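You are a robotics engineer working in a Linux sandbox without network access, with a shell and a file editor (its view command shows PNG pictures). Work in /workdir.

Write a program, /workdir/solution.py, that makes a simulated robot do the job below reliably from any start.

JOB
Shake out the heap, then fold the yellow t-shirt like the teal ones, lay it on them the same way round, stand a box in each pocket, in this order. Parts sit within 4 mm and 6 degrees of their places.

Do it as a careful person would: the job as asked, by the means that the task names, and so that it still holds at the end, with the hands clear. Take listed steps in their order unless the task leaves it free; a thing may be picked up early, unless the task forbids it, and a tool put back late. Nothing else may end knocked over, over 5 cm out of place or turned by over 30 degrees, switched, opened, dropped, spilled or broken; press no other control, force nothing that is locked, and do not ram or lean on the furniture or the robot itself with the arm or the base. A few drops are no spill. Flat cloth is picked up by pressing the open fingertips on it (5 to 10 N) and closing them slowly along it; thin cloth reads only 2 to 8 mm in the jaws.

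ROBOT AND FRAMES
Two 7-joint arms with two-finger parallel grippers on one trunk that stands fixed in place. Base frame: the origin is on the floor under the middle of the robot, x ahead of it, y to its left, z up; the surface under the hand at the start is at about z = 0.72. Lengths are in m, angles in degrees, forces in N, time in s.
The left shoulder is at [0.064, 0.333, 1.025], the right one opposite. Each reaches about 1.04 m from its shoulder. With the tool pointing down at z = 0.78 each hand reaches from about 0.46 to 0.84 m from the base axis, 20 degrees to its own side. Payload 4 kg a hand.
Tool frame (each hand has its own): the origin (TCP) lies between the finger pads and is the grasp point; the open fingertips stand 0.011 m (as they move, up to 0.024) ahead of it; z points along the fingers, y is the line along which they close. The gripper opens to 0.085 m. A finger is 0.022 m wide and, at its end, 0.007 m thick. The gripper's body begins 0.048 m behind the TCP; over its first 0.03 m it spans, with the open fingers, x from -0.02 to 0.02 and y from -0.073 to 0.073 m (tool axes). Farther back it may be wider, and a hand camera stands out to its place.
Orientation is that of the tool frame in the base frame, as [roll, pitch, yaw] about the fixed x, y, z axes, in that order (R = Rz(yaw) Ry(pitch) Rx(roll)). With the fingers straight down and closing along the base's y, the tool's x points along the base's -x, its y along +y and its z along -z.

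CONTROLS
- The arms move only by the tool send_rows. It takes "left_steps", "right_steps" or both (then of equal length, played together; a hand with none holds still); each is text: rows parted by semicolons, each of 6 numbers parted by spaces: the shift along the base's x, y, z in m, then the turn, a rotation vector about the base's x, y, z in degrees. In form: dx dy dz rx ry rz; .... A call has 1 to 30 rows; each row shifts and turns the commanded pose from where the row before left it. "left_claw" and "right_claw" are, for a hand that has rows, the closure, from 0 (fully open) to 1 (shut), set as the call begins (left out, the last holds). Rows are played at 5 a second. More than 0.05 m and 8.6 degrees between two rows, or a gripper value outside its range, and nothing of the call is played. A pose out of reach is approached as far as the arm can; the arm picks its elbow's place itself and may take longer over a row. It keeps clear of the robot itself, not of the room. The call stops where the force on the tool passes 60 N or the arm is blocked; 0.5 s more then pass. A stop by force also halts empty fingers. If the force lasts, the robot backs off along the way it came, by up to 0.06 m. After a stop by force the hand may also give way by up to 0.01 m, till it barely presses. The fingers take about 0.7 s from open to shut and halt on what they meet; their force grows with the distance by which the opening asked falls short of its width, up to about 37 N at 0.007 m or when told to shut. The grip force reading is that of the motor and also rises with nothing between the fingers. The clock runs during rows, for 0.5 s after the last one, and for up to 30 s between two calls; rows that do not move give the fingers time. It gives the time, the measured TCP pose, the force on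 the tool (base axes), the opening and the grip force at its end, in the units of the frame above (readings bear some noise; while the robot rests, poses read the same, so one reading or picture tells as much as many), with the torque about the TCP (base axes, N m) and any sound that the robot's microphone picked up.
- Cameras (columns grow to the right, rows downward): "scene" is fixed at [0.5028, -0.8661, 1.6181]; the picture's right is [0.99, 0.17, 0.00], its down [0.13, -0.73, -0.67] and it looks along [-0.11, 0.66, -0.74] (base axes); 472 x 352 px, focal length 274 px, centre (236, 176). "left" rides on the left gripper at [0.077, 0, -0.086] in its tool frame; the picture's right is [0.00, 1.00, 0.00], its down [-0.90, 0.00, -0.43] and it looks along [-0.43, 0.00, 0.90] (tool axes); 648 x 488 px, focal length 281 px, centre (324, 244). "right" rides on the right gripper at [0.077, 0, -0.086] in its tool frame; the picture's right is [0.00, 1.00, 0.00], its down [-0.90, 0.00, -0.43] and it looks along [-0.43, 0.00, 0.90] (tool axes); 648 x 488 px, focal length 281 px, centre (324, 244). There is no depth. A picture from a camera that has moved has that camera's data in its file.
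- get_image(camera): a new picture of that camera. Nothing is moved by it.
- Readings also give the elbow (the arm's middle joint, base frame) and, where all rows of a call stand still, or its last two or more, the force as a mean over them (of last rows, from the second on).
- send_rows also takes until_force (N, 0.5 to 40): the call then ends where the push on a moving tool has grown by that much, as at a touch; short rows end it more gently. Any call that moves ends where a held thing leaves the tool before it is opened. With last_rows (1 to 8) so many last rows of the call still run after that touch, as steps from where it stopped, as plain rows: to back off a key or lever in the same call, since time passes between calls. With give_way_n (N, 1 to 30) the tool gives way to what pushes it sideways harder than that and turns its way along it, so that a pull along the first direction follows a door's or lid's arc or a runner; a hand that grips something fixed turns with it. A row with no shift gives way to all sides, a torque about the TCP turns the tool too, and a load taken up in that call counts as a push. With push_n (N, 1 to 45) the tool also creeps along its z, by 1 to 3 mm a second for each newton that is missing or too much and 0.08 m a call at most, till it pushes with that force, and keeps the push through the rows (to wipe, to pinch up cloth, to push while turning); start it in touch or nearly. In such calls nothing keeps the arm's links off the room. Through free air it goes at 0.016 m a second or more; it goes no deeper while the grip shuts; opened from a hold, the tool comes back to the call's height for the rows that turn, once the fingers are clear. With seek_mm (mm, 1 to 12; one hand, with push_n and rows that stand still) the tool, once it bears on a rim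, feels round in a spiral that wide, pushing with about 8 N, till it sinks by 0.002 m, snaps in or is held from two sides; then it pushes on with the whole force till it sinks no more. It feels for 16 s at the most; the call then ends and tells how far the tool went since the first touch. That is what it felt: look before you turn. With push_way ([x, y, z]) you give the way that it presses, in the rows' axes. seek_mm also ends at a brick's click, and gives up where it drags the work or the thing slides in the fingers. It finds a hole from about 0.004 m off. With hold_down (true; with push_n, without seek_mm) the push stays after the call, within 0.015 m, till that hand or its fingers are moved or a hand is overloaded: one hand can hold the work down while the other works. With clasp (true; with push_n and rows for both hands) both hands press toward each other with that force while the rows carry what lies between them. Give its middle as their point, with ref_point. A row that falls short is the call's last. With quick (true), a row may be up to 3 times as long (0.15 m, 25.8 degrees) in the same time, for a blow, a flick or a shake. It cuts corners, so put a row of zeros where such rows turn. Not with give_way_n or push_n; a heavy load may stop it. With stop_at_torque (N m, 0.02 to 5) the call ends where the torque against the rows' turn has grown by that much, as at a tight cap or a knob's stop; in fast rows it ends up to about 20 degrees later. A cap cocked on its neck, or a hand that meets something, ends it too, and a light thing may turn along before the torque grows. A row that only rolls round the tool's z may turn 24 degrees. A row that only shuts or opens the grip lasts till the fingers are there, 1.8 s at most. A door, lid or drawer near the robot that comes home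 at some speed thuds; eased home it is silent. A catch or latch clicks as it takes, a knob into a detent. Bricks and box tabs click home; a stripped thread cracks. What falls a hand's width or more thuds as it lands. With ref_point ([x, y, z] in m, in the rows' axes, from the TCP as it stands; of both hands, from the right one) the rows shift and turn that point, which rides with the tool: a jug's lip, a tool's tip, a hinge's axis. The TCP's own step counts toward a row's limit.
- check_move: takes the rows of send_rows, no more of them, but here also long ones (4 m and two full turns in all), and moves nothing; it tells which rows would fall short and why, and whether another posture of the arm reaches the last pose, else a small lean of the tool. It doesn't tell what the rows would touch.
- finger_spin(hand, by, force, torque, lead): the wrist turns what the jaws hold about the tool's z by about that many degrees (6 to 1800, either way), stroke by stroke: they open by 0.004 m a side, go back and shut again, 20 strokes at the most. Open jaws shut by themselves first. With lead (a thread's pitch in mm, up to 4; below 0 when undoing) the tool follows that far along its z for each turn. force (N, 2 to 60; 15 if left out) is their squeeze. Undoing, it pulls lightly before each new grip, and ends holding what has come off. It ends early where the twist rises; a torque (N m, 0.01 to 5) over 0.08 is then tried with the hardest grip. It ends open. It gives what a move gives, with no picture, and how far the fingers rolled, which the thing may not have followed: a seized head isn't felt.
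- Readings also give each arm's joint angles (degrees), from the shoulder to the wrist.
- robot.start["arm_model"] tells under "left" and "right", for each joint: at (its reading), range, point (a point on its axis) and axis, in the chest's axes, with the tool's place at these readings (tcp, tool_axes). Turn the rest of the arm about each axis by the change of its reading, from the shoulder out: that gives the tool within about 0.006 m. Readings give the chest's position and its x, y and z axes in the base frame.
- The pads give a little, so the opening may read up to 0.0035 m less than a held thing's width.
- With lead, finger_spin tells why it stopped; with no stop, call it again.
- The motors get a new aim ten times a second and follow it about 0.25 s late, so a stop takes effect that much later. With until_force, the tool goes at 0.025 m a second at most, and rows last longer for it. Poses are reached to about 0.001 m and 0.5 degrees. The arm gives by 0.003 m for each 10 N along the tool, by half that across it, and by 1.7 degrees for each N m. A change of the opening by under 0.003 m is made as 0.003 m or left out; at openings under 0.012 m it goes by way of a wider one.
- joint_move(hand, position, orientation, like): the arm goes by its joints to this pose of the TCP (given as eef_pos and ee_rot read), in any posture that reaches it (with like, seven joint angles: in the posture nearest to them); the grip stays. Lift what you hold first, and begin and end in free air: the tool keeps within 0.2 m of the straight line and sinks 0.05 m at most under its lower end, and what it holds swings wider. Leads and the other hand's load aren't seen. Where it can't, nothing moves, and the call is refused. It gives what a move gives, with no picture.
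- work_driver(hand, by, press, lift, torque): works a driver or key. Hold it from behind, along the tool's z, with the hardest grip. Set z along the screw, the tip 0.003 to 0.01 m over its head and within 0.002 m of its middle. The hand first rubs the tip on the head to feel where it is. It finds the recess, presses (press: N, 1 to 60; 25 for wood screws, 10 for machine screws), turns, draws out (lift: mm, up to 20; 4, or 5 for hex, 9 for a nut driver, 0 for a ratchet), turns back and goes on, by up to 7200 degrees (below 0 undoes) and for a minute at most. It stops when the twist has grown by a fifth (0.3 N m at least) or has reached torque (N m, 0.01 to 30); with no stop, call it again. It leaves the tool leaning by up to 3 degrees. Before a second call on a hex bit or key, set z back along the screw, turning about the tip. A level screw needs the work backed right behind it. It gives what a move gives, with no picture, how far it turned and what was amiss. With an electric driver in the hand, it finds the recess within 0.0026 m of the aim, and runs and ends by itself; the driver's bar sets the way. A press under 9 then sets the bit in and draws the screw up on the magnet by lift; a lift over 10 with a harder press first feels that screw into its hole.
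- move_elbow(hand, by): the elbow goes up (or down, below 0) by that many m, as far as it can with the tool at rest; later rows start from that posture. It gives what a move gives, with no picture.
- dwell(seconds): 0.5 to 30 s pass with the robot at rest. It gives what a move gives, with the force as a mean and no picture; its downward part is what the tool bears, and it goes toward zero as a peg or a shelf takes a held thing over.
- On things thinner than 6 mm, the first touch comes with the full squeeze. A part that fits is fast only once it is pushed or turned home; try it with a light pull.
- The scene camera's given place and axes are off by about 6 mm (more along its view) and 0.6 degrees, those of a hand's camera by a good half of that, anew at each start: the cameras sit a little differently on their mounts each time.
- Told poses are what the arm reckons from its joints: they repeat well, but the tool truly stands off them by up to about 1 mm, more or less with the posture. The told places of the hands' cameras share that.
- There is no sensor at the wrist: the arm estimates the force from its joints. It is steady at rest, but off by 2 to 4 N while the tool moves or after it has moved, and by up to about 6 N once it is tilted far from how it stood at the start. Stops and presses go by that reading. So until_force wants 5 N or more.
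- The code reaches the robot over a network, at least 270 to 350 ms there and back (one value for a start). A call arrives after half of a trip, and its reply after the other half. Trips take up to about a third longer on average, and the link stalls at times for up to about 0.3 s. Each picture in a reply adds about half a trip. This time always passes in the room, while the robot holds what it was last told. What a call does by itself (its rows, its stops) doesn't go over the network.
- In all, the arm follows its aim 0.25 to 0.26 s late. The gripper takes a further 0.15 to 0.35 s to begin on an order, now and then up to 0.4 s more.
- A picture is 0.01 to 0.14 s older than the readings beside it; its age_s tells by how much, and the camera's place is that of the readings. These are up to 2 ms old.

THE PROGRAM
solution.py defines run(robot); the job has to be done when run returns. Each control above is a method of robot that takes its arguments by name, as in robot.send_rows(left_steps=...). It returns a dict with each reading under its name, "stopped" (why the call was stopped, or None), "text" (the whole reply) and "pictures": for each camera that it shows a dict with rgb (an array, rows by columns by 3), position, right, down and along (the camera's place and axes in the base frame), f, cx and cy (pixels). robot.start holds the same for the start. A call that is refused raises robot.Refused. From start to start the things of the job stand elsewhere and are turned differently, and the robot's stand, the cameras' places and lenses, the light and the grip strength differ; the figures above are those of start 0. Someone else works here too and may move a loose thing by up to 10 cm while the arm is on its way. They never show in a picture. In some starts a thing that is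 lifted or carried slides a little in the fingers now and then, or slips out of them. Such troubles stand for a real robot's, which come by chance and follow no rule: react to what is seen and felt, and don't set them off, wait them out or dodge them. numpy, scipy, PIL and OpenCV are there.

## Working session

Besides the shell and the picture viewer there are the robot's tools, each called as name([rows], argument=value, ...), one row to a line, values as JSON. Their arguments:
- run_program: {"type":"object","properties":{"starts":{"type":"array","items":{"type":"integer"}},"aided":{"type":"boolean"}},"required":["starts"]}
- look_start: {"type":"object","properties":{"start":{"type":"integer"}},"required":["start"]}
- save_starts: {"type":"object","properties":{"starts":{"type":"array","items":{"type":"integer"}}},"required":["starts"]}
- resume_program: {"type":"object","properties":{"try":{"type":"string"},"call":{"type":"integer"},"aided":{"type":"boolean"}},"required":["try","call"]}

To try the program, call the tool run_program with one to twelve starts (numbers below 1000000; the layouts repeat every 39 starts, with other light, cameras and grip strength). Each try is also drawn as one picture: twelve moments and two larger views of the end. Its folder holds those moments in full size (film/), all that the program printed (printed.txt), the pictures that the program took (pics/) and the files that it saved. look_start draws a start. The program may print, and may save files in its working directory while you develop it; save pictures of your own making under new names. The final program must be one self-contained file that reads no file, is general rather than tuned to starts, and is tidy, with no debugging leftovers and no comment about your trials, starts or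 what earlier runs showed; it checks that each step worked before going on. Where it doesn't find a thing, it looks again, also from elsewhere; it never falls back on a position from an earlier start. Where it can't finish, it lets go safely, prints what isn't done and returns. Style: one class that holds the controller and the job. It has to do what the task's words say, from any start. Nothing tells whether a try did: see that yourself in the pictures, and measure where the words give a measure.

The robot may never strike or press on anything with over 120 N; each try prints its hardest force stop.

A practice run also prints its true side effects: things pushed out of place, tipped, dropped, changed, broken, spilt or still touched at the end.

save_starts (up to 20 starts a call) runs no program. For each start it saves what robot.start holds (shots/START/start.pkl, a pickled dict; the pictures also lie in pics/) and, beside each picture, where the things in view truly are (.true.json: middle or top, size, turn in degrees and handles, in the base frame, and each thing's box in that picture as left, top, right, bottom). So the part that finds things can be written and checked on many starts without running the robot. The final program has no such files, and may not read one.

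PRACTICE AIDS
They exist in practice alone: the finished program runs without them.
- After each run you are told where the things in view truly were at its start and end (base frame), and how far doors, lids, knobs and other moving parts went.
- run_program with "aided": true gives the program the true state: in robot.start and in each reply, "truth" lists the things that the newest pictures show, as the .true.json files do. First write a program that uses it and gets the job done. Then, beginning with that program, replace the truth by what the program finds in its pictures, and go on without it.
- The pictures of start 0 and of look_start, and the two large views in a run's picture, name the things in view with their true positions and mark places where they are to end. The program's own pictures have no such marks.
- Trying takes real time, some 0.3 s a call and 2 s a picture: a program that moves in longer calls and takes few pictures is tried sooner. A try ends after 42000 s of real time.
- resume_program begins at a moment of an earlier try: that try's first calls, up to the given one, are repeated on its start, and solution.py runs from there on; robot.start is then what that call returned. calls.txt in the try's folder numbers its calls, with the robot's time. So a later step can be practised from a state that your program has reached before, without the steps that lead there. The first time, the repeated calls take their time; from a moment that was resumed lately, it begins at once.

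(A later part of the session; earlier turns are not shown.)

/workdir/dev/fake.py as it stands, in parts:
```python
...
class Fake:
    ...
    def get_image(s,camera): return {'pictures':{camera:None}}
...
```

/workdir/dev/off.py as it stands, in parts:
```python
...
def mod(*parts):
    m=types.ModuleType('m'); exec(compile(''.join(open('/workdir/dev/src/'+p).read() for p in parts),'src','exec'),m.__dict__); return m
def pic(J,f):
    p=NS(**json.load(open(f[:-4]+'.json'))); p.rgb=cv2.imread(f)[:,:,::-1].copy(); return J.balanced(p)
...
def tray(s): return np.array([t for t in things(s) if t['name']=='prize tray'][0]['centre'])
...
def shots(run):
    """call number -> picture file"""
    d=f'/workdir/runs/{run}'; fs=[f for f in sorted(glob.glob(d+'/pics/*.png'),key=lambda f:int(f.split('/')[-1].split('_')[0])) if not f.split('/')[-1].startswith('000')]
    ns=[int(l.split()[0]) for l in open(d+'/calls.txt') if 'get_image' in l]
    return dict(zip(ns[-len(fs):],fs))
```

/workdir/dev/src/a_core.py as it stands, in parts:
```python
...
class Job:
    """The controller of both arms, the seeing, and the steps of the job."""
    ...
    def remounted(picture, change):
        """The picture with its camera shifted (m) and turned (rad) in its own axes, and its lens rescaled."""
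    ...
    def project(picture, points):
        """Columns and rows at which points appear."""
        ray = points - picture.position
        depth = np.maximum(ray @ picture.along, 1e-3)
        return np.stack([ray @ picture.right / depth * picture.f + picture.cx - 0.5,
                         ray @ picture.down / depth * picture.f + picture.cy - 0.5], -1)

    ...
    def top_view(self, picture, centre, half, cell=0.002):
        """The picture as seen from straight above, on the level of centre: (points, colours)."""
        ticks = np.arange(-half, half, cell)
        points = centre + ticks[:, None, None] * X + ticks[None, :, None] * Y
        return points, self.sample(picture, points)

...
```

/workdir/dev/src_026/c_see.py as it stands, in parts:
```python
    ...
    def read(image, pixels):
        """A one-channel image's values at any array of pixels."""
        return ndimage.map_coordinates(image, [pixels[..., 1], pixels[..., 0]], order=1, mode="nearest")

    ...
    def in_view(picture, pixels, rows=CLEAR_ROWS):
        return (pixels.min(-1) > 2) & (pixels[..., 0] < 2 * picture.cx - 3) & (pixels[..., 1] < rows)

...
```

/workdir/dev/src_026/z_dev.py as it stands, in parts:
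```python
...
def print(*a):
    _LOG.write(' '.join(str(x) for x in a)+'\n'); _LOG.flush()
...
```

run_program(starts=[2,11,21,32,6,24,4,8])

```text
start 2: the program ran to its end; ended at 453 s after 148 calls; force stops 0; side effects: none; picture: runs/027_start2/film.png
truly, at the start (base frame, m): yellow t-shirt middle [0.695, 0.763, 0.752], its own corners (two of the hem, then the upper outer ends) [[0.69, 0.684, 0.721], [0.691, 0.757, 0.721], [0.799, 0.801, 0.721], [0.612, 0.717, 0.721]], the middle of its top edge [0.728, 0.844, 0.725], 20% lying open; wafer cube box middle [0.316, -0.285, 0.757], turned 94.0 degrees; wafer cube box middle [0.409, -0.278, 0.757], turned -93.0 degrees; wafer cube box middle [0.475, -0.282, 0.757], turned -91.0 degrees; wafer cube box middle [0.541, -0.286, 0.757], turned -95.0 degrees; wafer cube box middle [0.607, -0.289, 0.757], turned -93.0 degrees; folded teal t-shirt middle [0.517, -0.078, 0.755], turned -90.0 degrees; folded teal t-shirt middle [0.52, -0.082, 0.734], turned -90.0 degrees; cubes board middle [0.469, -0.282, 0.723], turned -93.0 degrees; prize tray middle [0.46, -0.08, 0.733], turned -90.0 degrees; strawberry wafer multipack middle [0.801, -0.306, 0.977], turned 87.0 degrees; near empty carton flap middle [0.779, 0.016, 1.004], turned to 212.0 degrees (shut 0.0, open 190.0); pandan wafer multipack middle [0.801, -0.308, 0.889], turned 87.0 degrees; strawberry wafer multipack middle [0.867, -0.308, 0.977], turned 87.0 degrees; left full carton flap middle [0.534, -0.605, 1.122], turned to 243.0 degrees (shut 0.0, open 190.0); cardboard liner flap middle [0.942, -0.199, 0.94], turned to 93.0 degrees (shut 0.0, open 93.0)
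truly, at the end (base frame, m): yellow t-shirt middle [0.695, 0.763, 0.752], its own corners (two of the hem, then the upper outer ends) [[0.69, 0.684, 0.721], [0.691, 0.757, 0.721], [0.799, 0.801, 0.721], [0.612, 0.717, 0.721]], the middle of its top edge [0.728, 0.844, 0.725], 20% lying open; wafer cube box middle [0.316, -0.285, 0.757], turned 94.0 degrees; wafer cube box middle [0.409, -0.278, 0.757], turned -93.0 degrees; wafer cube box middle [0.475, -0.282, 0.757], turned -91.0 degrees; wafer cube box middle [0.541, -0.286, 0.757], turned -95.0 degrees; wafer cube box middle [0.607, -0.289, 0.757], turned -93.0 degrees; folded teal t-shirt middle [0.518, -0.078, 0.755], turned -90.0 degrees; near empty carton flap middle [0.779, 0.016, 1.004], turned to 212.0 degrees (shut 0.0, open 190.0); folded teal t-shirt middle [0.521, -0.082, 0.734], turned -91.0 degrees; prize tray middle [0.46, -0.08, 0.733], turned -90.0 degrees; cubes board middle [0.469, -0.282, 0.723], turned -93.0 degrees; strawberry wafer multipack middle [0.801, -0.306, 0.977], turned 87.0 degrees
truly, parts that move: near empty carton flap turns from 0 (shut) to 190 (open) degrees: 212 at the start, 212 to 212 on the way, 212 at the end; left full carton flap turns from 0 (shut) to 190 (open) degrees: 243 at the start, 243 to 243 on the way, 243 at the end; cardboard liner flap turns from 0 (shut) to 93 (open) degrees: 93 at the start, 93 to 93 on the way, 93 at the end; barcode reader power key slides from 0 (shut) to 2 (open) mm: -0 at the start, -0 to -0 on the way, -0 at the end; barcode reader clear key slides from 0 (shut) to 2 (open) mm: -0 at the start, -0 to -0 on the way, -0 at the end

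start 11: the program ran to its end; ended at 445 s after 147 calls; force stops 0; side effects: none; picture: runs/027_start11/film.png
truly, at the start (base frame, m): yellow t-shirt middle [0.854, 0.601, 0.752], its own corners (two of the hem, then the upper outer ends) [[0.856, 0.522, 0.721], [0.85, 0.594, 0.721], [0.954, 0.648, 0.721], [0.775, 0.548, 0.721]], the middle of its top edge [0.879, 0.685, 0.725], 21% lying open; wafer cube box middle [0.45, -0.428, 0.757], turned -94.0 degrees; wafer cube box middle [0.527, -0.402, 0.757], turned -114.0 degrees; wafer cube box middle [0.529, -0.476, 0.757], turned 155.0 degrees; wafer cube box middle [0.648, -0.435, 0.757], turned -94.0 degrees; wafer cube box middle [0.741, -0.414, 0.757], turned -111.0 degrees; prize tray middle [0.61, -0.23, 0.733], turned -90.0 degrees; folded teal t-shirt middle [0.667, -0.229, 0.755], turned -90.0 degrees; cubes board middle [0.576, -0.433, 0.723], turned -92.0 degrees; folded teal t-shirt middle [0.67, -0.232, 0.734], turned -90.0 degrees; near empty carton flap middle [0.929, -0.135, 1.004], turned to 212.0 degrees (shut 0.0, open 190.0)
truly, at the end (base frame, m): yellow t-shirt middle [0.854, 0.601, 0.752], its own corners (two of the hem, then the upper outer ends) [[0.856, 0.522, 0.721], [0.85, 0.594, 0.721], [0.954, 0.648, 0.721], [0.775, 0.548, 0.721]], the middle of its top edge [0.879, 0.685, 0.725], 21% lying open; wafer cube box middle [0.45, -0.428, 0.757], turned -94.0 degrees; wafer cube box middle [0.527, -0.402, 0.757], turned -114.0 degrees; wafer cube box middle [0.529, -0.476, 0.757], turned 155.0 degrees; wafer cube box middle [0.648, -0.435, 0.757], turned -94.0 degrees; wafer cube box middle [0.741, -0.414, 0.757], turned -111.0 degrees; folded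 teal t-shirt middle [0.665, -0.231, 0.755], turned -85.0 degrees; prize tray middle [0.61, -0.23, 0.733], turned -90.0 degrees; folded teal t-shirt middle [0.671, -0.232, 0.734], turned -87.0 degrees; near empty carton flap middle [0.929, -0.135, 1.004], turned to 212.0 degrees (shut 0.0, open 190.0); cubes board middle [0.576, -0.433, 0.723], turned -92.0 degrees
truly, parts that move: near empty carton flap turns from 0 (shut) to 190 (open) degrees: 212 at the start, 212 to 212 on the way, 212 at the end; barcode reader power key slides from 0 (shut) to 2 (open) mm: -0 at the start, -0 to -0 on the way, -0 at the end; barcode reader clear key slides from 0 (shut) to 2 (open) mm: -0 at the start, -0 to -0 on the way, -0 at the end; cardboard liner flap turns from 0 (shut) to 93 (open) degrees: 93 at the start, 93 to 93 on the way, 93 at the end

start 21: the program ran to its end; ended at 453 s after 148 calls; force stops 0; side effects: none; picture: runs/027_start21/film.png
truly, at the start (base frame, m): yellow t-shirt middle [0.704, 0.183, 0.752], its own corners (two of the hem, then the upper outer ends) [[0.716, 0.104, 0.721], [0.701, 0.176, 0.721], [0.797, 0.242, 0.721], [0.632, 0.121, 0.721]], the middle of its top edge [0.718, 0.269, 0.725], 21% lying open; wafer cube box middle [0.324, -0.775, 0.757], turned -92.0 degrees; wafer cube box middle [0.307, -0.88, 0.737], turned -3.0 degrees; wafer cube box middle [0.456, -0.804, 0.757], turned -74.0 degrees; wafer cube box middle [0.522, -0.775, 0.757], turned -92.0 degrees; wafer cube box middle [0.381, -0.782, 0.757], turned -114.0 degrees; cubes board middle [0.45, -0.775, 0.723], turned -90.0 degrees; prize tray middle [0.46, -0.58, 0.733], turned -90.0 degrees; folded teal t-shirt middle [0.517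, -0.578, 0.755], turned -90.0 degrees; folded teal t-shirt middle [0.52, -0.582, 0.734], turned -90.0 degrees
truly, at the end (base frame, m): yellow t-shirt middle [0.487, -0.007, 0.743], its own corners (two of the hem, then the upper outer ends) [[0.488, -0.022, 0.761], [0.557, -0.036, 0.722], [0.644, 0.047, 0.721], [0.455, -0.076, 0.721]], the middle of its top edge [0.555, 0.076, 0.726], 23% lying open; wafer cube box middle [0.324, -0.775, 0.757], turned -92.0 degrees; wafer cube box middle [0.307, -0.88, 0.737], turned -3.0 degrees; wafer cube box middle [0.456, -0.804, 0.757], turned -74.0 degrees; wafer cube box middle [0.522, -0.775, 0.757], turned -92.0 degrees; wafer cube box middle [0.381, -0.782, 0.757], turned -114.0 degrees; folded teal t-shirt middle [0.527, -0.586, 0.755], turned -89.0 degrees; near empty carton flap middle [0.779, -0.485, 1.004], turned to 212.0 degrees (shut 0.0, open 190.0); folded teal t-shirt middle [0.522, -0.583, 0.734], turned -90.0 degrees; prize tray middle [0.46, -0.58, 0.733], turned -90.0 degrees; cubes board middle [0.45, -0.775, 0.723], turned -90.0 degrees; strawberry wafer multipack middle [0.801, -0.806, 0.977], turned 87.0 degrees
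truly, parts that move: near empty carton flap turns from 0 (shut) to 190 (open) degrees: 212 at the start, 212 to 212 on the way, 212 at the end; barcode reader clear key slides from 0 (shut) to 2 (open) mm: -0 at the start, -0 to -0 on the way, -0 at the end; barcode reader power key slides from 0 (shut) to 2 (open) mm: -0 at the start, -0 to -0 on the way, -0 at the end; cardboard liner flap turns from 0 (shut) to 93 (open) degrees: 93 at the start, 93 to 93 on the way, 93 at the end

start 32: the program ran to its end; ended at 437 s after 147 calls; force stops 0; side effects: none; picture: runs/027_start32/film.png
truly, at the start (base frame, m): yellow t-shirt middle [0.791, 0.664, 0.752], its own corners (two of the hem, then the upper outer ends) [[0.791, 0.585, 0.721], [0.787, 0.658, 0.721], [0.892, 0.708, 0.721], [0.711, 0.614, 0.721]], the middle of its top edge [0.819, 0.747, 0.725], 21% lying open; wafer cube box middle [0.47, -0.366, 0.757], turned 96.0 degrees; wafer cube box middle [0.479, -0.43, 0.757], turned -4.0 degrees; wafer cube box middle [0.546, -0.383, 0.757], turned -87.0 degrees; wafer cube box middle [0.619, -0.405, 0.757], turned -178.0 degrees; wafer cube box middle [0.718, -0.364, 0.756], turned -148.0 degrees; prize tray middle [0.56, -0.18, 0.733], turned -90.0 degrees; cubes board middle [0.54, -0.383, 0.723], turned -89.0 degrees; folded teal t-shirt middle [0.617, -0.178, 0.755], turned -90.0 degrees; folded teal t-shirt middle [0.62, -0.182, 0.734], turned -90.0 degrees; left full carton flap middle [0.634, -0.705, 1.122], turned to 243.0 degrees (shut 0.0, open 190.0)
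truly, at the end (base frame, m): yellow t-shirt middle [0.791, 0.664, 0.752], its own corners (two of the hem, then the upper outer ends) [[0.791, 0.585, 0.721], [0.787, 0.658, 0.721], [0.892, 0.708, 0.721], [0.711, 0.614, 0.721]], the middle of its top edge [0.819, 0.747, 0.725], 21% lying open; wafer cube box middle [0.47, -0.366, 0.757], turned 96.0 degrees; wafer cube box middle [0.479, -0.43, 0.757], turned -4.0 degrees; wafer cube box middle [0.546, -0.383, 0.757], turned -87.0 degrees; wafer cube box middle [0.619, -0.405, 0.757], turned -178.0 degrees; wafer cube box middle [0.718, -0.364, 0.756], turned -148.0 degrees; folded teal t-shirt middle [0.62, -0.178, 0.755], turned -91.0 degrees; prize tray middle [0.56, -0.18, 0.733], turned -90.0 degrees; folded teal t-shirt middle [0.622, -0.182, 0.734], turned -92.0 degrees; near empty carton flap middle [0.879, -0.085, 1.004], turned to 212.0 degrees (shut 0.0, open 190.0); cubes board middle [0.54, -0.383, 0.723], turned -89.0 degrees; strawberry wafer multipack middle [0.901, -0.406, 0.977], turned 87.0 degrees
truly, parts that move: left full carton flap turns from 0 (shut) to 190 (open) degrees: 243 at the start, 243 to 243 on the way, 243 at the end; near empty carton flap turns from 0 (shut) to 190 (open) degrees: 212 at the start, 212 to 212 on the way, 212 at the end; barcode reader clear key slides from 0 (shut) to 2 (open) mm: -0 at the start, -0 to -0 on the way, -0 at the end; barcode reader power key slides from 0 (shut) to 2 (open) mm: -0 at the start, -0 to -0 on the way, -0 at the end; cardboard liner flap turns from 0 (shut) to 93 (open) degrees: 93 at the start, 93 to 93 on the way, 93 at the end

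start 6: the program ran to its end; ended at 445 s after 149 calls; force stops 0; side effects: none; picture: runs/027_start6/film.png
truly, at the start (base frame, m): yellow t-shirt middle [0.674, 0.443, 0.752], its own corners (two of the hem, then the upper outer ends) [[0.704, 0.369, 0.721], [0.673, 0.435, 0.721], [0.752, 0.521, 0.721], [0.619, 0.366, 0.721]], the middle of its top edge [0.67, 0.53, 0.725], 21% lying open; wafer cube box middle [0.258, -0.601, 0.757], turned 153.0 degrees; wafer cube box middle [0.339, -0.578, 0.757], turned 79.0 degrees; wafer cube box middle [0.408, -0.596, 0.757], turned -90.0 degrees; wafer cube box middle [0.478, -0.634, 0.757], turned -107.0 degrees; wafer cube box middle [0.54, -0.601, 0.757], turned -92.0 degrees; strawberry wafer multipack middle [0.751, -0.606, 0.977], turned 87.0 degrees; pandan wafer multipack middle [0.751, -0.609, 0.889], turned 87.0 degrees; cubes board middle [0.402, -0.596, 0.723], turned -92.0 degrees; folded teal t-shirt middle [0.467, -0.378, 0.755], turned -90.0 degrees; strawberry wafer multipack middle [0.817, -0.608, 0.977], turned 87.0 degrees; folded teal t-shirt middle [0.47, -0.382, 0.734], turned -90.0 degrees; near empty carton flap middle [0.729, -0.285, 1.004], turned to 212.0 degrees (shut 0.0, open 190.0); pandan wafer multipack middle [0.738, -0.82, 0.889], turned 87.0 degrees; prize tray middle [0.41, -0.38, 0.733], turned -90.0 degrees; strawberry wafer multipack middle [0.883, -0.614, 0.977], turned 87.0 degrees
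truly, at the end (base frame, m): yellow t-shirt middle [0.674, 0.443, 0.752], its own corners (two of the hem, then the upper outer ends) [[0.704, 0.369, 0.721], [0.673, 0.435, 0.721], [0.752, 0.521, 0.721], [0.619, 0.366, 0.721]], the middle of its top edge [0.67, 0.53, 0.725], 21% lying open; wafer cube box middle [0.258, -0.601, 0.757], turned 153.0 degrees; wafer cube box middle [0.339, -0.578, 0.757], turned 79.0 degrees; wafer cube box middle [0.408, -0.596, 0.757], turned -90.0 degrees; wafer cube box middle [0.478, -0.634, 0.757], turned -107.0 degrees; wafer cube box middle [0.54, -0.601, 0.757], turned -92.0 degrees; near empty carton flap middle [0.729, -0.285, 1.004], turned to 212.0 degrees (shut 0.0, open 190.0); folded teal t-shirt middle [0.467, -0.38, 0.755], turned -88.0 degrees; folded teal t-shirt middle [0.471, -0.383, 0.734], turned -90.0 degrees; strawberry wafer multipack middle [0.751, -0.606, 0.977], turned 87.0 degrees; prize tray middle [0.41, -0.38, 0.733], turned -90.0 degrees; pandan wafer multipack middle [0.751, -0.609, 0.889], turned 87.0 degrees; strawberry wafer multipack middle [0.817, -0.608, 0.977], turned 87.0 degrees; cubes board middle [0.402, -0.596, 0.723], turned -92.0 degrees
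truly, parts that move: near empty carton flap turns from 0 (shut) to 190 (open) degrees: 212 at the start, 212 to 212 on the way, 212 at the end; barcode reader clear key slides from 0 (shut) to 2 (open) mm: -0 at the start, -0 to -0 on the way, -0 at the end; barcode reader power key slides from 0 (shut) to 2 (open) mm: -0 at the start, -0 to -0 on the way, -0 at the end

start 24: the program ran to its end; ended at 433 s after 146 calls; force stops 0; side effects: none; picture: runs/027_start24/film.png
truly, at the start (base frame, m): yellow t-shirt middle [0.799, 0.408, 0.752], its own corners (two of the hem, then the upper outer ends) [[0.806, 0.328, 0.721], [0.796, 0.401, 0.721], [0.896, 0.46, 0.721], [0.723, 0.35, 0.721]], the middle of its top edge [0.819, 0.493, 0.725], 21% lying open; wafer cube box middle [0.413, -0.679, 0.737], turned 178.0 degrees; wafer cube box middle [0.544, -0.675, 0.737], turned 177.0 degrees; wafer cube box middle [0.556, -0.563, 0.757], turned -133.0 degrees; wafer cube box middle [0.622, -0.575, 0.757], turned -92.0 degrees; wafer cube box middle [0.694, -0.611, 0.757], turned -60.0 degrees; prize tray middle [0.56, -0.38, 0.733], turned -90.0 degrees; folded teal t-shirt middle [0.617, -0.378, 0.755], turned -90.0 degrees; cubes board middle [0.55, -0.575, 0.723], turned -90.0 degrees; folded teal t-shirt middle [0.62, -0.382, 0.734], turned -90.0 degrees
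truly, at the end (base frame, m): yellow t-shirt middle [0.798, 0.402, 0.751], its own corners (two of the hem, then the upper outer ends) [[0.809, 0.325, 0.721], [0.796, 0.398, 0.721], [0.895, 0.461, 0.721], [0.725, 0.334, 0.721]], the middle of its top edge [0.813, 0.491, 0.725], 21% lying open; wafer cube box middle [0.413, -0.679, 0.737], turned 178.0 degrees; wafer cube box middle [0.544, -0.675, 0.737], turned 177.0 degrees; wafer cube box middle [0.556, -0.563, 0.757], turned -133.0 degrees; wafer cube box middle [0.622, -0.575, 0.757], turned -92.0 degrees; wafer cube box middle [0.694, -0.611, 0.757], turned -60.0 degrees; folded teal t-shirt middle [0.619, -0.38, 0.755], turned -90.0 degrees; prize tray middle [0.56, -0.38, 0.733], turned -90.0 degrees; folded teal t-shirt middle [0.622, -0.383, 0.734], turned -90.0 degrees; near empty carton flap middle [0.879, -0.284, 1.004], turned to 212.0 degrees (shut 0.0, open 190.0); cubes board middle [0.55, -0.575, 0.723], turned -90.0 degrees; strawberry wafer multipack middle [0.901, -0.606, 0.977], turned 87.0 degrees
truly, parts that move: near empty carton flap turns from 0 (shut) to 190 (open) degrees: 212 at the start, 212 to 212 on the way, 212 at the end; left full carton flap turns from 0 (shut) to 190 (open) degrees: 243 at the start, 243 to 243 on the way, 243 at the end; barcode reader clear key slides from 0 (shut) to 2 (open) mm: -0 at the start, -0 to -0 on the way, -0 at the end; barcode reader power key slides from 0 (shut) to 2 (open) mm: -0 at the start, -0 to -0 on the way, -0 at the end; cardboard liner flap turns from 0 (shut) to 93 (open) degrees: 93 at the start, 93 to 93 on the way, 93 at the end

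start 4: the program ran to its end; ended at 436 s after 147 calls; force stops 0; side effects: none; picture: runs/027_start4/film.png
truly, at the start (base frame, m): yellow t-shirt middle [0.769, 0.583, 0.752], its own corners (two of the hem, then the upper outer ends) [[0.786, 0.506, 0.721], [0.767, 0.576, 0.721], [0.859, 0.647, 0.721], [0.702, 0.517, 0.721]], the middle of its top edge [0.779, 0.67, 0.725], 20% lying open; wafer cube box middle [0.328, -0.479, 0.757], turned 132.0 degrees; wafer cube box middle [0.41, -0.435, 0.757], turned -136.0 degrees; wafer cube box middle [0.503, -0.459, 0.757], turned -12.0 degrees; wafer cube box middle [0.547, -0.402, 0.757], turned -171.0 degrees; wafer cube box middle [0.637, -0.472, 0.757], turned -35.0 degrees; folded teal t-shirt middle [0.567, -0.228, 0.755], turned -90.0 degrees; cubes board middle [0.482, -0.431, 0.723], turned -89.0 degrees; folded teal t-shirt middle [0.57, -0.232, 0.734], turned -90.0 degrees; near empty carton flap middle [0.829, -0.135, 1.004], turned to 212.0 degrees (shut 0.0, open 190.0); prize tray middle [0.51, -0.23, 0.733], turned -90.0 degrees; pandan wafer multipack middle [0.851, -0.459, 0.889], turned 87.0 degrees; left full carton flap middle [0.584, -0.755, 1.122], turned to 243.0 degrees (shut 0.0, open 190.0); strawberry wafer multipack middle [0.917, -0.458, 0.977], turned 87.0 degrees
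truly, at the end (base frame, m): yellow t-shirt middle [0.769, 0.583, 0.752], its own corners (two of the hem, then the upper outer ends) [[0.786, 0.506, 0.721], [0.767, 0.576, 0.721], [0.859, 0.647, 0.721], [0.702, 0.517, 0.721]], the middle of its top edge [0.779, 0.67, 0.725], 20% lying open; wafer cube box middle [0.328, -0.479, 0.757], turned 132.0 degrees; wafer cube box middle [0.41, -0.435, 0.757], turned -136.0 degrees; wafer cube box middle [0.503, -0.459, 0.757], turned -12.0 degrees; wafer cube box middle [0.547, -0.402, 0.757], turned -171.0 degrees; wafer cube box middle [0.637, -0.472, 0.757], turned -35.0 degrees; near empty carton flap middle [0.829, -0.135, 1.004], turned to 212.0 degrees (shut 0.0, open 190.0); folded teal t-shirt middle [0.571, -0.226, 0.755], turned -93.0 degrees; folded teal t-shirt middle [0.574, -0.232, 0.734], turned -93.0 degrees; prize tray middle [0.51, -0.23, 0.733], turned -90.0 degrees; cubes board middle [0.482, -0.431, 0.723], turned -89.0 degrees
truly, parts that move: near empty carton flap turns from 0 (shut) to 190 (open) degrees: 212 at the start, 212 to 212 on the way, 212 at the end; left full carton flap turns from 0 (shut) to 190 (open) degrees: 243 at the start, 243 to 243 on the way, 243 at the end; barcode reader power key slides from 0 (shut) to 2 (open) mm: -0 at the start, -0 to -0 on the way, -0 at the end; barcode reader clear key slides from 0 (shut) to 2 (open) mm: -0 at the start, -0 to -0 on the way, -0 at the end; cardboard liner flap turns from 0 (shut) to 93 (open) degrees: 93 at the start, 93 to 93 on the way, 93 at the end

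start 8: the program ran to its end; ended at 456 s after 150 calls; force stops 0; side effects: none; picture: runs/027_start8/film.png
truly, at the start (base frame, m): yellow t-shirt middle [0.707, 0.553, 0.752], its own corners (two of the hem, then the upper outer ends) [[0.698, 0.474, 0.721], [0.703, 0.547, 0.721], [0.813, 0.585, 0.721], [0.622, 0.512, 0.721]], the middle of its top edge [0.744, 0.632, 0.725], 21% lying open; wafer cube box middle [0.324, -0.475, 0.757], turned -92.0 degrees; wafer cube box middle [0.39, -0.475, 0.757], turned -90.0 degrees; wafer cube box middle [0.439, -0.497, 0.757], turned -99.0 degrees; wafer cube box middle [0.546, -0.457, 0.757], turned 30.0 degrees; wafer cube box middle [0.584, -0.537, 0.755], turned -59.0 degrees; cubes board middle [0.45, -0.475, 0.723], turned -90.0 degrees; folded teal t-shirt middle [0.517, -0.278, 0.755], turned -90.0 degrees; folded teal t-shirt middle [0.52, -0.282, 0.734], turned -90.0 degrees; prize tray middle [0.46, -0.28, 0.733], turned -90.0 degrees; strawberry wafer multipack middle [0.801, -0.506, 0.977], turned 87.0 degrees; pandan wafer multipack middle [0.801, -0.509, 0.889], turned 87.0 degrees; left full carton flap middle [0.534, -0.805, 1.122], turned to 243.0 degrees (shut 0.0, open 190.0); near empty carton flap middle [0.779, -0.185, 1.004], turned to 212.0 degrees (shut 0.0, open 190.0); strawberry wafer multipack middle [0.867, -0.508, 0.977], turned 87.0 degrees; pandan wafer multipack middle [0.788, -0.72, 0.889], turned 87.0 degrees
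truly, at the end (base frame, m): yellow t-shirt middle [0.707, 0.553, 0.752], its own corners (two of the hem, then the upper outer ends) [[0.698, 0.474, 0.721], [0.703, 0.547, 0.721], [0.813, 0.585, 0.721], [0.622, 0.512, 0.721]], the middle of its top edge [0.744, 0.632, 0.725], 21% lying open; wafer cube box middle [0.324, -0.475, 0.757], turned -92.0 degrees; wafer cube box middle [0.39, -0.475, 0.757], turned -90.0 degrees; wafer cube box middle [0.439, -0.497, 0.757], turned -99.0 degrees; wafer cube box middle [0.546, -0.457, 0.757], turned 30.0 degrees; wafer cube box middle [0.584, -0.537, 0.755], turned -59.0 degrees; near empty carton flap middle [0.779, -0.185, 1.004], turned to 212.0 degrees (shut 0.0, open 190.0); folded teal t-shirt middle [0.515, -0.282, 0.755], turned -86.0 degrees; folded teal t-shirt middle [0.52, -0.282, 0.734], turned -87.0 degrees; prize tray middle [0.46, -0.28, 0.733], turned -90.0 degrees; strawberry wafer multipack middle [0.801, -0.506, 0.977], turned 87.0 degrees; cubes board middle [0.45, -0.475, 0.723], turned -90.0 degrees
truly, parts that move: left full carton flap turns from 0 (shut) to 190 (open) degrees: 243 at the start, 243 to 243 on the way, 243 at the end; near empty carton flap turns from 0 (shut) to 190 (open) degrees: 212 at the start, 212 to 212 on the way, 212 at the end; barcode reader clear key slides from 0 (shut) to 2 (open) mm: -0 at the start, -0 to -0 on the way, -0 at the end; barcode reader power key slides from 0 (shut) to 2 (open) mm: -0 at the start, -0 to -0 on the way, -0 at the end; cardboard liner flap turns from 0 (shut) to 93 (open) degrees: 93 at the start, 93 to 93 on the way, 93 at the end
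```

```bash
cd /workdir/runs; for s in 2 11 21 32 6 24 4 8; do echo "=== $s"; grep -E "!!|FAILED|reset|calib|^--" 027_start$s/log.txt | awk '/^--/{t=$0; next} {if(t!=""){print t; t=""}; print}' | cut -c1-200; done; cd ../dev; cat > q3.py <<'EOF'
from off import *
import re,warnings; warnings.simplefilter('ignore')
from scipy import ndimage as N
J=mod('a_core.py').Job(NS(start={}))
run=sys.argv[1]
for s in map(int,sys.argv[2].split(',')):
    S=shots(f'{run}_start{s}'); L=open(f'/workdir/runs/{run}_start{s}/log.txt').read()
    mt=np.array(eval(re.findall(r'calib left \[.*?\] (\[.*?\])',L)[-1])); n=int(re.search(r'#(\d+) t=\d+ views',L).group(1)); t=tray(s)
    p0=pic(J,S[n])
    for p in (p0,J.remounted(p0,mt)):
        c=np.array([t[0]+.05,t[1]+.45,.72]); pts,col=J.top_view(p,c,.5,.0005); g=col[...,1]
        px=J.project(p,pts); ok=J.in_view(p,px)&(pts[...,0]>t[0]-.2)
        out=[]
        for ax,vals in ((0,(.039,)),(1,(.383,.783))):
            for v in vals:
                k=int(round((t[ax]+v-pts[0,0,ax])/.0005)); G=np.where(ok,g,np.nan); G=G if ax==0 else G.T; e=[]
                for a in range(400,1800,300):
                    pr=np.nanmedian(G[k-40:k+40,a:a+300],1); pr=pr-np.linspace(pr[0],pr[-1],80)
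                    if np.isfinite(pr).all() and pr.min()<-.08:
                        w=np.maximum(-pr-.5*-pr.min(),0); e.append(round(((w*np.arange(-40,40)).sum()/w.sum())*.5,1))
                out.append([float(x) for x in e])
        print(s,out)
EOF
python3 q3.py 027 2,11,21,32,6,24,4,8
```

```text
=== 2
#14 t=38 calib right [ 2.96900e-01 -8.01000e-02  7.45200e-01 -9.02874e+01] [-0.0014, 0.0029, -0.0085, -0.0033, -0.0003, 0.0016, 0.0015] 0.93
#21 t=52 calib left [ 2.96600e-01 -7.86000e-02  7.45200e-01 -9.00469e+01] [-0.0003, -0.0011, -0.0007, -0.0038, 0.0018, 0.0011, -0.0055] 0.91
-- side-1
reset left [-31.  29. -67.  54.  30. 108. -22.]
-- drag pile
  #85 !! [] stopped in row 2 (left hand): the held thing left the tool; the commanded pose is now the  [17, 52, -45, 94, 44, 53, -33] [11, 16, 30, 80, -7, 88, 19]
-- far side-1
reset left [-30.  27. -62.  54.  27. 107. -19.]
=== 11
#14 t=35 calib right [  0.4467  -0.2298   0.7442 -90.3426] [0.0021, -0.0014, 0.0021, 0.0025, -0.0043, 0.0019, 0.0006] 0.94
#21 t=51 calib left [  0.4448  -0.2295   0.7443 -90.2888] [-0.0021, 0.0006, 0.0008, -0.0005, 0.0059, 0.0065, -0.002] 0.89
-- far side-1
reset left [-14.  27. -60.  57.  32.  97. -35.]
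=== 21
#14 t=33 calib right [  0.2963  -0.5805   0.7446 -89.9345] [-0.0026, -0.0029, -0.0062, 0.0028, 0.0094, -0.0035, 0.001] 0.94
  #18 !! ['left hand out of reach, approached as far as the arm can']  [65, 65, -12, 2, 24, 75, 25] [-64, 43, 18, 39, -28, 95, 74]
reset left [ 65.  65. -12.   2.  24.  75.  25.]
#22 t=54 calib left [  0.2962  -0.5813   0.7447 -90.0079] [-0.0015, 0.001, -0.0055, -0.0016, 0.0063, 0.0004, -0.0019] 0.91
-- far side-1
reset right [-80.  26. -68.  83.  22.  77.  13.]
=== 32
#14 t=37 calib right [  0.3973  -0.1815   0.7453 -89.6632] [-0.0013, 0.0027, -0.0009, 0.0027, 0.0019, -0.0035, 0.0007] 0.90
#21 t=52 calib left [  0.3982  -0.1809   0.7453 -89.6594] [0.0037, -0.0029, 0.0025, -0.0032, -0.0004, -0.003, -0.0044] 0.90
-- half
reset left [-19.  26. -63.  58.  30. 100. -32.]
=== 6
#14 t=36 calib right [  0.2473  -0.3808   0.7448 -90.0069] [-0.0002, 0.0002, -0.0005, 0.0044, 0.0048, -0.0047, -0.0023] 0.92
reset left [ 33.  45. -37. 112.   7.  -5.   9.]
#22 t=54 calib left [  0.2466  -0.3812   0.7448 -89.9764] [-0.0004, 0.0018, -0.003, 0.0007, 0.0022, 0.0074, -0.0048] 0.91
-- side1
reset right [-47.  28. -67.  78.  24.  92. -17.]
-- far side-1
reset left [  2.  28. -70.  57.  34. 107. -58.]
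=== 24
#14 t=34 calib right [  0.3973  -0.3814   0.7454 -89.2532] [-0.0007, 0.0015, -0.002, 0.0003, 0.0135, -0.0025, 0.0006] 0.93
#21 t=52 calib left [  0.3972  -0.382    0.7454 -89.4886] [0.0027, 0.0038, 0.0019, 0.0031, 0.007, -0.0008, -0.0047] 0.90
-- drag pile
  #84 !! [] stopped in row 2 (left hand): the held thing left the tool; the commanded pose is now the  [48, 71, -26, 35, 31, 63, -20] [-50, 24, -1, 72, -12, 74, 51]
=== 4
#14 t=38 calib right [  0.3477  -0.2297   0.7448 -89.6411] [-0.0008, 0.001, -0.0021, -0.0039, 0.0049, 0.0004, 0.0011] 0.93
#21 t=55 calib left [  0.3479  -0.2308   0.7448 -89.6401] [-0.0027, -0.0038, -0.0009, -0.0001, 0.0029, -0.0085, -0.0047] 0.89
-- side-1
reset left [-15.  27. -66.  56.  31. 104. -37.]
=== 8
#14 t=39 calib right [  0.2979  -0.281    0.7448 -90.1601] [0.0039, -0.0003, -0.003, -0.002, 0.0013, 0.0, 0.0026] 0.93
reset left [ 10.  46. -48. 120.  -2.  -3.  33.]
#22 t=59 calib left [  0.2976  -0.2818   0.7449 -89.9112] [-0.0027, -0.0013, -0.0037, -0.0082, 0.0044, 0.0013, -0.0025] 0.88
reset left [-72.  29. -60.  77.  25.  88. -22.]
-- side-1
reset left [-12.  26. -65.  58.  30. 104. -40.]
-- far half
reset left [-14.  27. -71.  58.  32. 105. -43.]Traceback (most recent call last):
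  File "/workdir/dev/q3.py", line 12, in <module>
    px=J.project(p,pts); ok=J.in_view(p,px)&(pts[...,0]>t[0]-.2)
                            ^^^^^^^^^
AttributeError: 'Job' object has no attribute 'in_view'. Did you mean: 'top_view'?
```

```bash
cd /workdir/dev; sed -i "s/mod('a_core.py').Job/mod('a_core.py','b_cloth.py','c_see.py').Job/" q3.py; python3 q3.py 027 2,11,21,32,6,24,4,8
```

```text
2 [[0.7, 0.6], [2.7, 2.4, 2.2], [-0.6, -0.4, -0.7, -0.7]]
2 [[-0.7, -0.6], [-2.1, -2.2, -2.2], [-1.8, -1.6, -2.2, -2.2]]
11 [[1.2, 0.9], [-0.9, -0.5, -0.2], [-3.1, -2.9, -2.0]]
11 [[-0.5, -0.0], [-4.4, -4.9, -5.5, -6.0], [-4.1, -4.3, -5.6]]
21 [[4.2, 4.1, 3.9, 3.8, 3.8], [3.8, 3.7, 3.7, 3.6], [-2.3, -2.3, -2.2]]
21 [[1.0, 1.1, 1.1, 1.1, 1.2], [-4.6, -4.6, -4.3, -4.2], [-4.3, -4.3, -4.2]]
32 [[-0.2, -0.6], [-0.4, -0.1, 0.1], [0.1, 0.6, 1.1, 1.6]]
32 [[1.9, 1.1], [-3.3, -2.2, -1.2], [-3.3, -2.6, -1.5, -0.5]]
6 [[8.1, 7.1, 5.7, 4.3, 3.5], [1.5, 2.3, 3.7, 4.9], [-3.0, -2.4, 0.0]]
6 [[1.3, 1.4, 1.3, 1.3, 1.4], [-4.6, -4.5, -4.1, -3.9], [-3.8, -3.8, -3.6]]
24 [[7.7, 6.7, 5.3, 4.3, 3.4], [4.0, 4.9, 6.4, 7.7], [1.2, 1.6, 4.2]]
24 [[5.8, 4.7, 3.3, 2.2, 1.3], [-5.3, -4.5, -3.1, -2.0], [-5.6, -5.0, -2.1]]
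4 [[-3.6, -3.3, -3.0, -2.5, -2.2], [-2.3, -2.7, -2.9, -3.4], [-4.5, -4.9, -5.5]]
4 [[4.7, 3.9, 3.0, 2.1, 1.4], [-5.3, -4.8, -3.6, -2.7], [-4.3, -3.9, -1.9]]
8 [[8.8, 8.4, 7.7, 6.7, 6.4], [0.0, -0.4, -0.7, -1.3], [-4.4, -4.1, -3.0]]
8 [[3.9, 3.8, 3.2, 2.6, 2.5], [-6.2, -6.1, -5.5, -5.2], [-4.9, -4.5, -3.5]]
```

```bash
cd /workdir; cat > solution.py <<'EOF'
import time
def run(robot):
    print(time.time())
    for _ in range(8): robot.get_image(camera="left")
    print(time.time())
EOF
```

```text
(no output)
```

run_program(starts=[1], aided=true)

```text
start 1: the program ran to its end; ended at 5 s after 8 calls; force stops 0; side effects: none; picture: runs/028_start1/film.png
truly, at the start (base frame, m): yellow t-shirt middle [0.837, 0.527, 0.752], its own corners (two of the hem, then the upper outer ends) [[0.834, 0.447, 0.721], [0.833, 0.52, 0.721], [0.94, 0.567, 0.721], [0.755, 0.479, 0.721]], the middle of its top edge [0.868, 0.608, 0.725], 21% lying open; wafer cube box middle [0.395, -0.475, 0.757], turned 114.0 degrees; wafer cube box middle [0.49, -0.475, 0.757], turned -90.0 degrees; wafer cube box middle [0.555, -0.534, 0.756], turned 115.0 degrees; wafer cube box middle [0.641, -0.491, 0.757], turned 87.0 degrees; wafer cube box middle [0.688, -0.475, 0.757], turned -90.0 degrees; cubes board middle [0.55, -0.475, 0.723], turned -90.0 degrees; prize tray middle [0.56, -0.28, 0.733], turned -90.0 degrees; folded teal t-shirt middle [0.617, -0.278, 0.755], turned -90.0 degrees; folded teal t-shirt middle [0.62, -0.282, 0.734], turned -90.0 degrees
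truly, at the end (base frame, m): yellow t-shirt middle [0.837, 0.527, 0.752], its own corners (two of the hem, then the upper outer ends) [[0.834, 0.447, 0.721], [0.833, 0.52, 0.721], [0.94, 0.567, 0.721], [0.755, 0.479, 0.721]], the middle of its top edge [0.868, 0.608, 0.725], 21% lying open; wafer cube box middle [0.395, -0.475, 0.757], turned 114.0 degrees; wafer cube box middle [0.49, -0.475, 0.757], turned -90.0 degrees; wafer cube box middle [0.555, -0.534, 0.756], turned 115.0 degrees; wafer cube box middle [0.641, -0.491, 0.757], turned 87.0 degrees; wafer cube box middle [0.688, -0.475, 0.757], turned -90.0 degrees; cubes board middle [0.55, -0.475, 0.723], turned -90.0 degrees; prize tray middle [0.56, -0.28, 0.733], turned -90.0 degrees; folded teal t-shirt middle [0.617, -0.278, 0.755], turned -90.0 degrees; folded teal t-shirt middle [0.62, -0.282, 0.734], turned -90.0 degrees
1798846867.6878088
1798846874.1432364
```

run_program(starts=[11], aided=true)

```text
start 11: the program ran to its end; ended at 4 s after 8 calls; force stops 0; side effects: none; picture: runs/029_start11/film.png
truly, at the start (base frame, m): yellow t-shirt middle [0.854, 0.601, 0.752], its own corners (two of the hem, then the upper outer ends) [[0.856, 0.522, 0.721], [0.85, 0.594, 0.721], [0.954, 0.648, 0.721], [0.775, 0.548, 0.721]], the middle of its top edge [0.879, 0.685, 0.725], 21% lying open; wafer cube box middle [0.45, -0.428, 0.757], turned -94.0 degrees; wafer cube box middle [0.527, -0.402, 0.757], turned -114.0 degrees; wafer cube box middle [0.529, -0.476, 0.757], turned 155.0 degrees; wafer cube box middle [0.648, -0.435, 0.757], turned -94.0 degrees; wafer cube box middle [0.741, -0.414, 0.757], turned -111.0 degrees; prize tray middle [0.61, -0.23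, 0.733], turned -90.0 degrees; folded teal t-shirt middle [0.667, -0.229, 0.755], turned -90.0 degrees; cubes board middle [0.576, -0.433, 0.723], turned -92.0 degrees; folded teal t-shirt middle [0.67, -0.232, 0.734], turned -90.0 degrees; near empty carton flap middle [0.929, -0.135, 1.004], turned to 212.0 degrees (shut 0.0, open 190.0)
truly, at the end (base frame, m): yellow t-shirt middle [0.854, 0.601, 0.752], its own corners (two of the hem, then the upper outer ends) [[0.856, 0.522, 0.721], [0.85, 0.594, 0.721], [0.954, 0.648, 0.721], [0.775, 0.548, 0.721]], the middle of its top edge [0.879, 0.685, 0.725], 21% lying open; wafer cube box middle [0.45, -0.428, 0.757], turned -94.0 degrees; wafer cube box middle [0.527, -0.402, 0.757], turned -114.0 degrees; wafer cube box middle [0.529, -0.476, 0.757], turned 155.0 degrees; wafer cube box middle [0.648, -0.435, 0.757], turned -94.0 degrees; wafer cube box middle [0.741, -0.414, 0.757], turned -111.0 degrees; prize tray middle [0.61, -0.23, 0.733], turned -90.0 degrees; folded teal t-shirt middle [0.667, -0.229, 0.755], turned -90.0 degrees; cubes board middle [0.576, -0.433, 0.723], turned -92.0 degrees; folded teal t-shirt middle [0.67, -0.232, 0.734], turned -90.0 degrees; near empty carton flap middle [0.929, -0.135, 1.004], turned to 212.0 degrees (shut 0.0, open 190.0)
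truly, parts that move: near empty carton flap turns from 0 (shut) to 190 (open) degrees: 212 at the start, 212 to 212 on the way, 212 at the end
1798846899.1441863
1798846905.4381351
```

```bash
cd /workdir/dev; cat fv.py; cat seq.py; python3 fv.py 025 25,2,26,14,7 0 240 2>&1 | tail
```

```text
from off import *
import re
# fv.py run starts [which round: 0 first, -1 last] : flat, side1, side2, packet, spun, on pile (top), side view
J=mod('a_core.py').Job(NS(start={})); ims=[]; n=int(sys.argv[4]) if len(sys.argv)>4 else 260; which=int(sys.argv[3]) if len(sys.argv)>3 else 0
for s in sys.argv[2].split(','):
    run=f'{sys.argv[1]}_start{s}'; S=shots(run); t=tray(int(s)); L=open(f'../runs/{run}/log.txt').read().split('\n'); r=[]
    near=lambda k,c='':S[min((q for q in S if c in S[q]),key=lambda q:abs(q-k))]
    st=[i for i,l in enumerate(L) if 'flat lack' in l and ' u+ ' in L[i+1]] or [0]; i0=st[which]; L=L[i0:min([i for i,l in enumerate(L) if i>i0 and ' state ' in l]+[len(L)])]
    ks=sorted({int(l.split()[0][1:]) for l in L if ' u+ ' in l or ' packet ' in l})[:5]
    for k in ks:
        p=pic(J,near(k,'left')); sh=J.patch(p,J.is_yellow,np.array([t[0]+0.05,t[1]+0.45,0.722]),0.7); h=.26 if sh.area>.055 else .16
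        r.append(cv2.resize(canvas(J,p,sh.centre,h,h/n)[0],(n,n),interpolation=cv2.INTER_AREA))
    r+=[np.zeros((n,n,3),'u1')]*(5-len(r))
    for k in [int(l.split()[0][1:]) for l in L if 'on pile' in l][:1]:
        r.append(cv2.resize(canvas(J,pic(J,near(k,'right')),[t[0]+.057,t[1],.78],.16,.001)[0],(n,n),interpolation=cv2.INTER_AREA))
        p=pic(J,near(k+2,'left')); c=J.project(p,np.array([t[0]+.057,t[1],.78])); r.append(cv2.resize(cv2.getRectSubPix(p.rgb[:,:,::-1].copy(),(250,250),(float(c[0]),float(c[1]))),(n,n),interpolation=cv2.INTER_AREA))
    r[0]=r[0].copy(); cv2.putText(r[0],s,(2,12),0,.45,(0,0,200),1); ims+=r+[r[0]*0]*(7-len(r))
grid(ims,7)
from off import *
# seq.py run starts [first] [count] [res] [cam]
n=sys.argv[1]; S=sys.argv[2].split(','); k0=int(sys.argv[3]) if len(sys.argv)>3 else 1; k=int(sys.argv[4]) if len(sys.argv)>4 else 9
res=float(sys.argv[5]) if len(sys.argv)>5 else 0.003; cam=sys.argv[6] if len(sys.argv)>6 else 'left'
J=mod('a_core.py').Job(NS(start={})); ims=[]
for s in S:
    t=tray(int(s)); r=[]
    fs=sorted(glob.glob(f'../runs/{n}_start{s}/pics/*{cam}.png'))
    for f in (fs[k0:k0+k] if k0>=0 else fs[k0:][:k]):
        p=pic(J,f); sh=J.patch(p,J.is_yellow,np.array([t[0]+0.05,t[1]+0.5,0.722]),0.7)
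        c=sh.centre if sh and (sh.area<0.055) else [t[0]+0.05,t[1]+0.44,0.722]
        im,px=canvas(J,p,c,0.31,res); cv2.putText(im,s+' #'+f.split('/')[-1][:3],(2,12),0,0.45,(0,0,200),1); r.append(im)
    ims+=r+[r[0]*0]*(k-len(r))
grid(ims,k)
```

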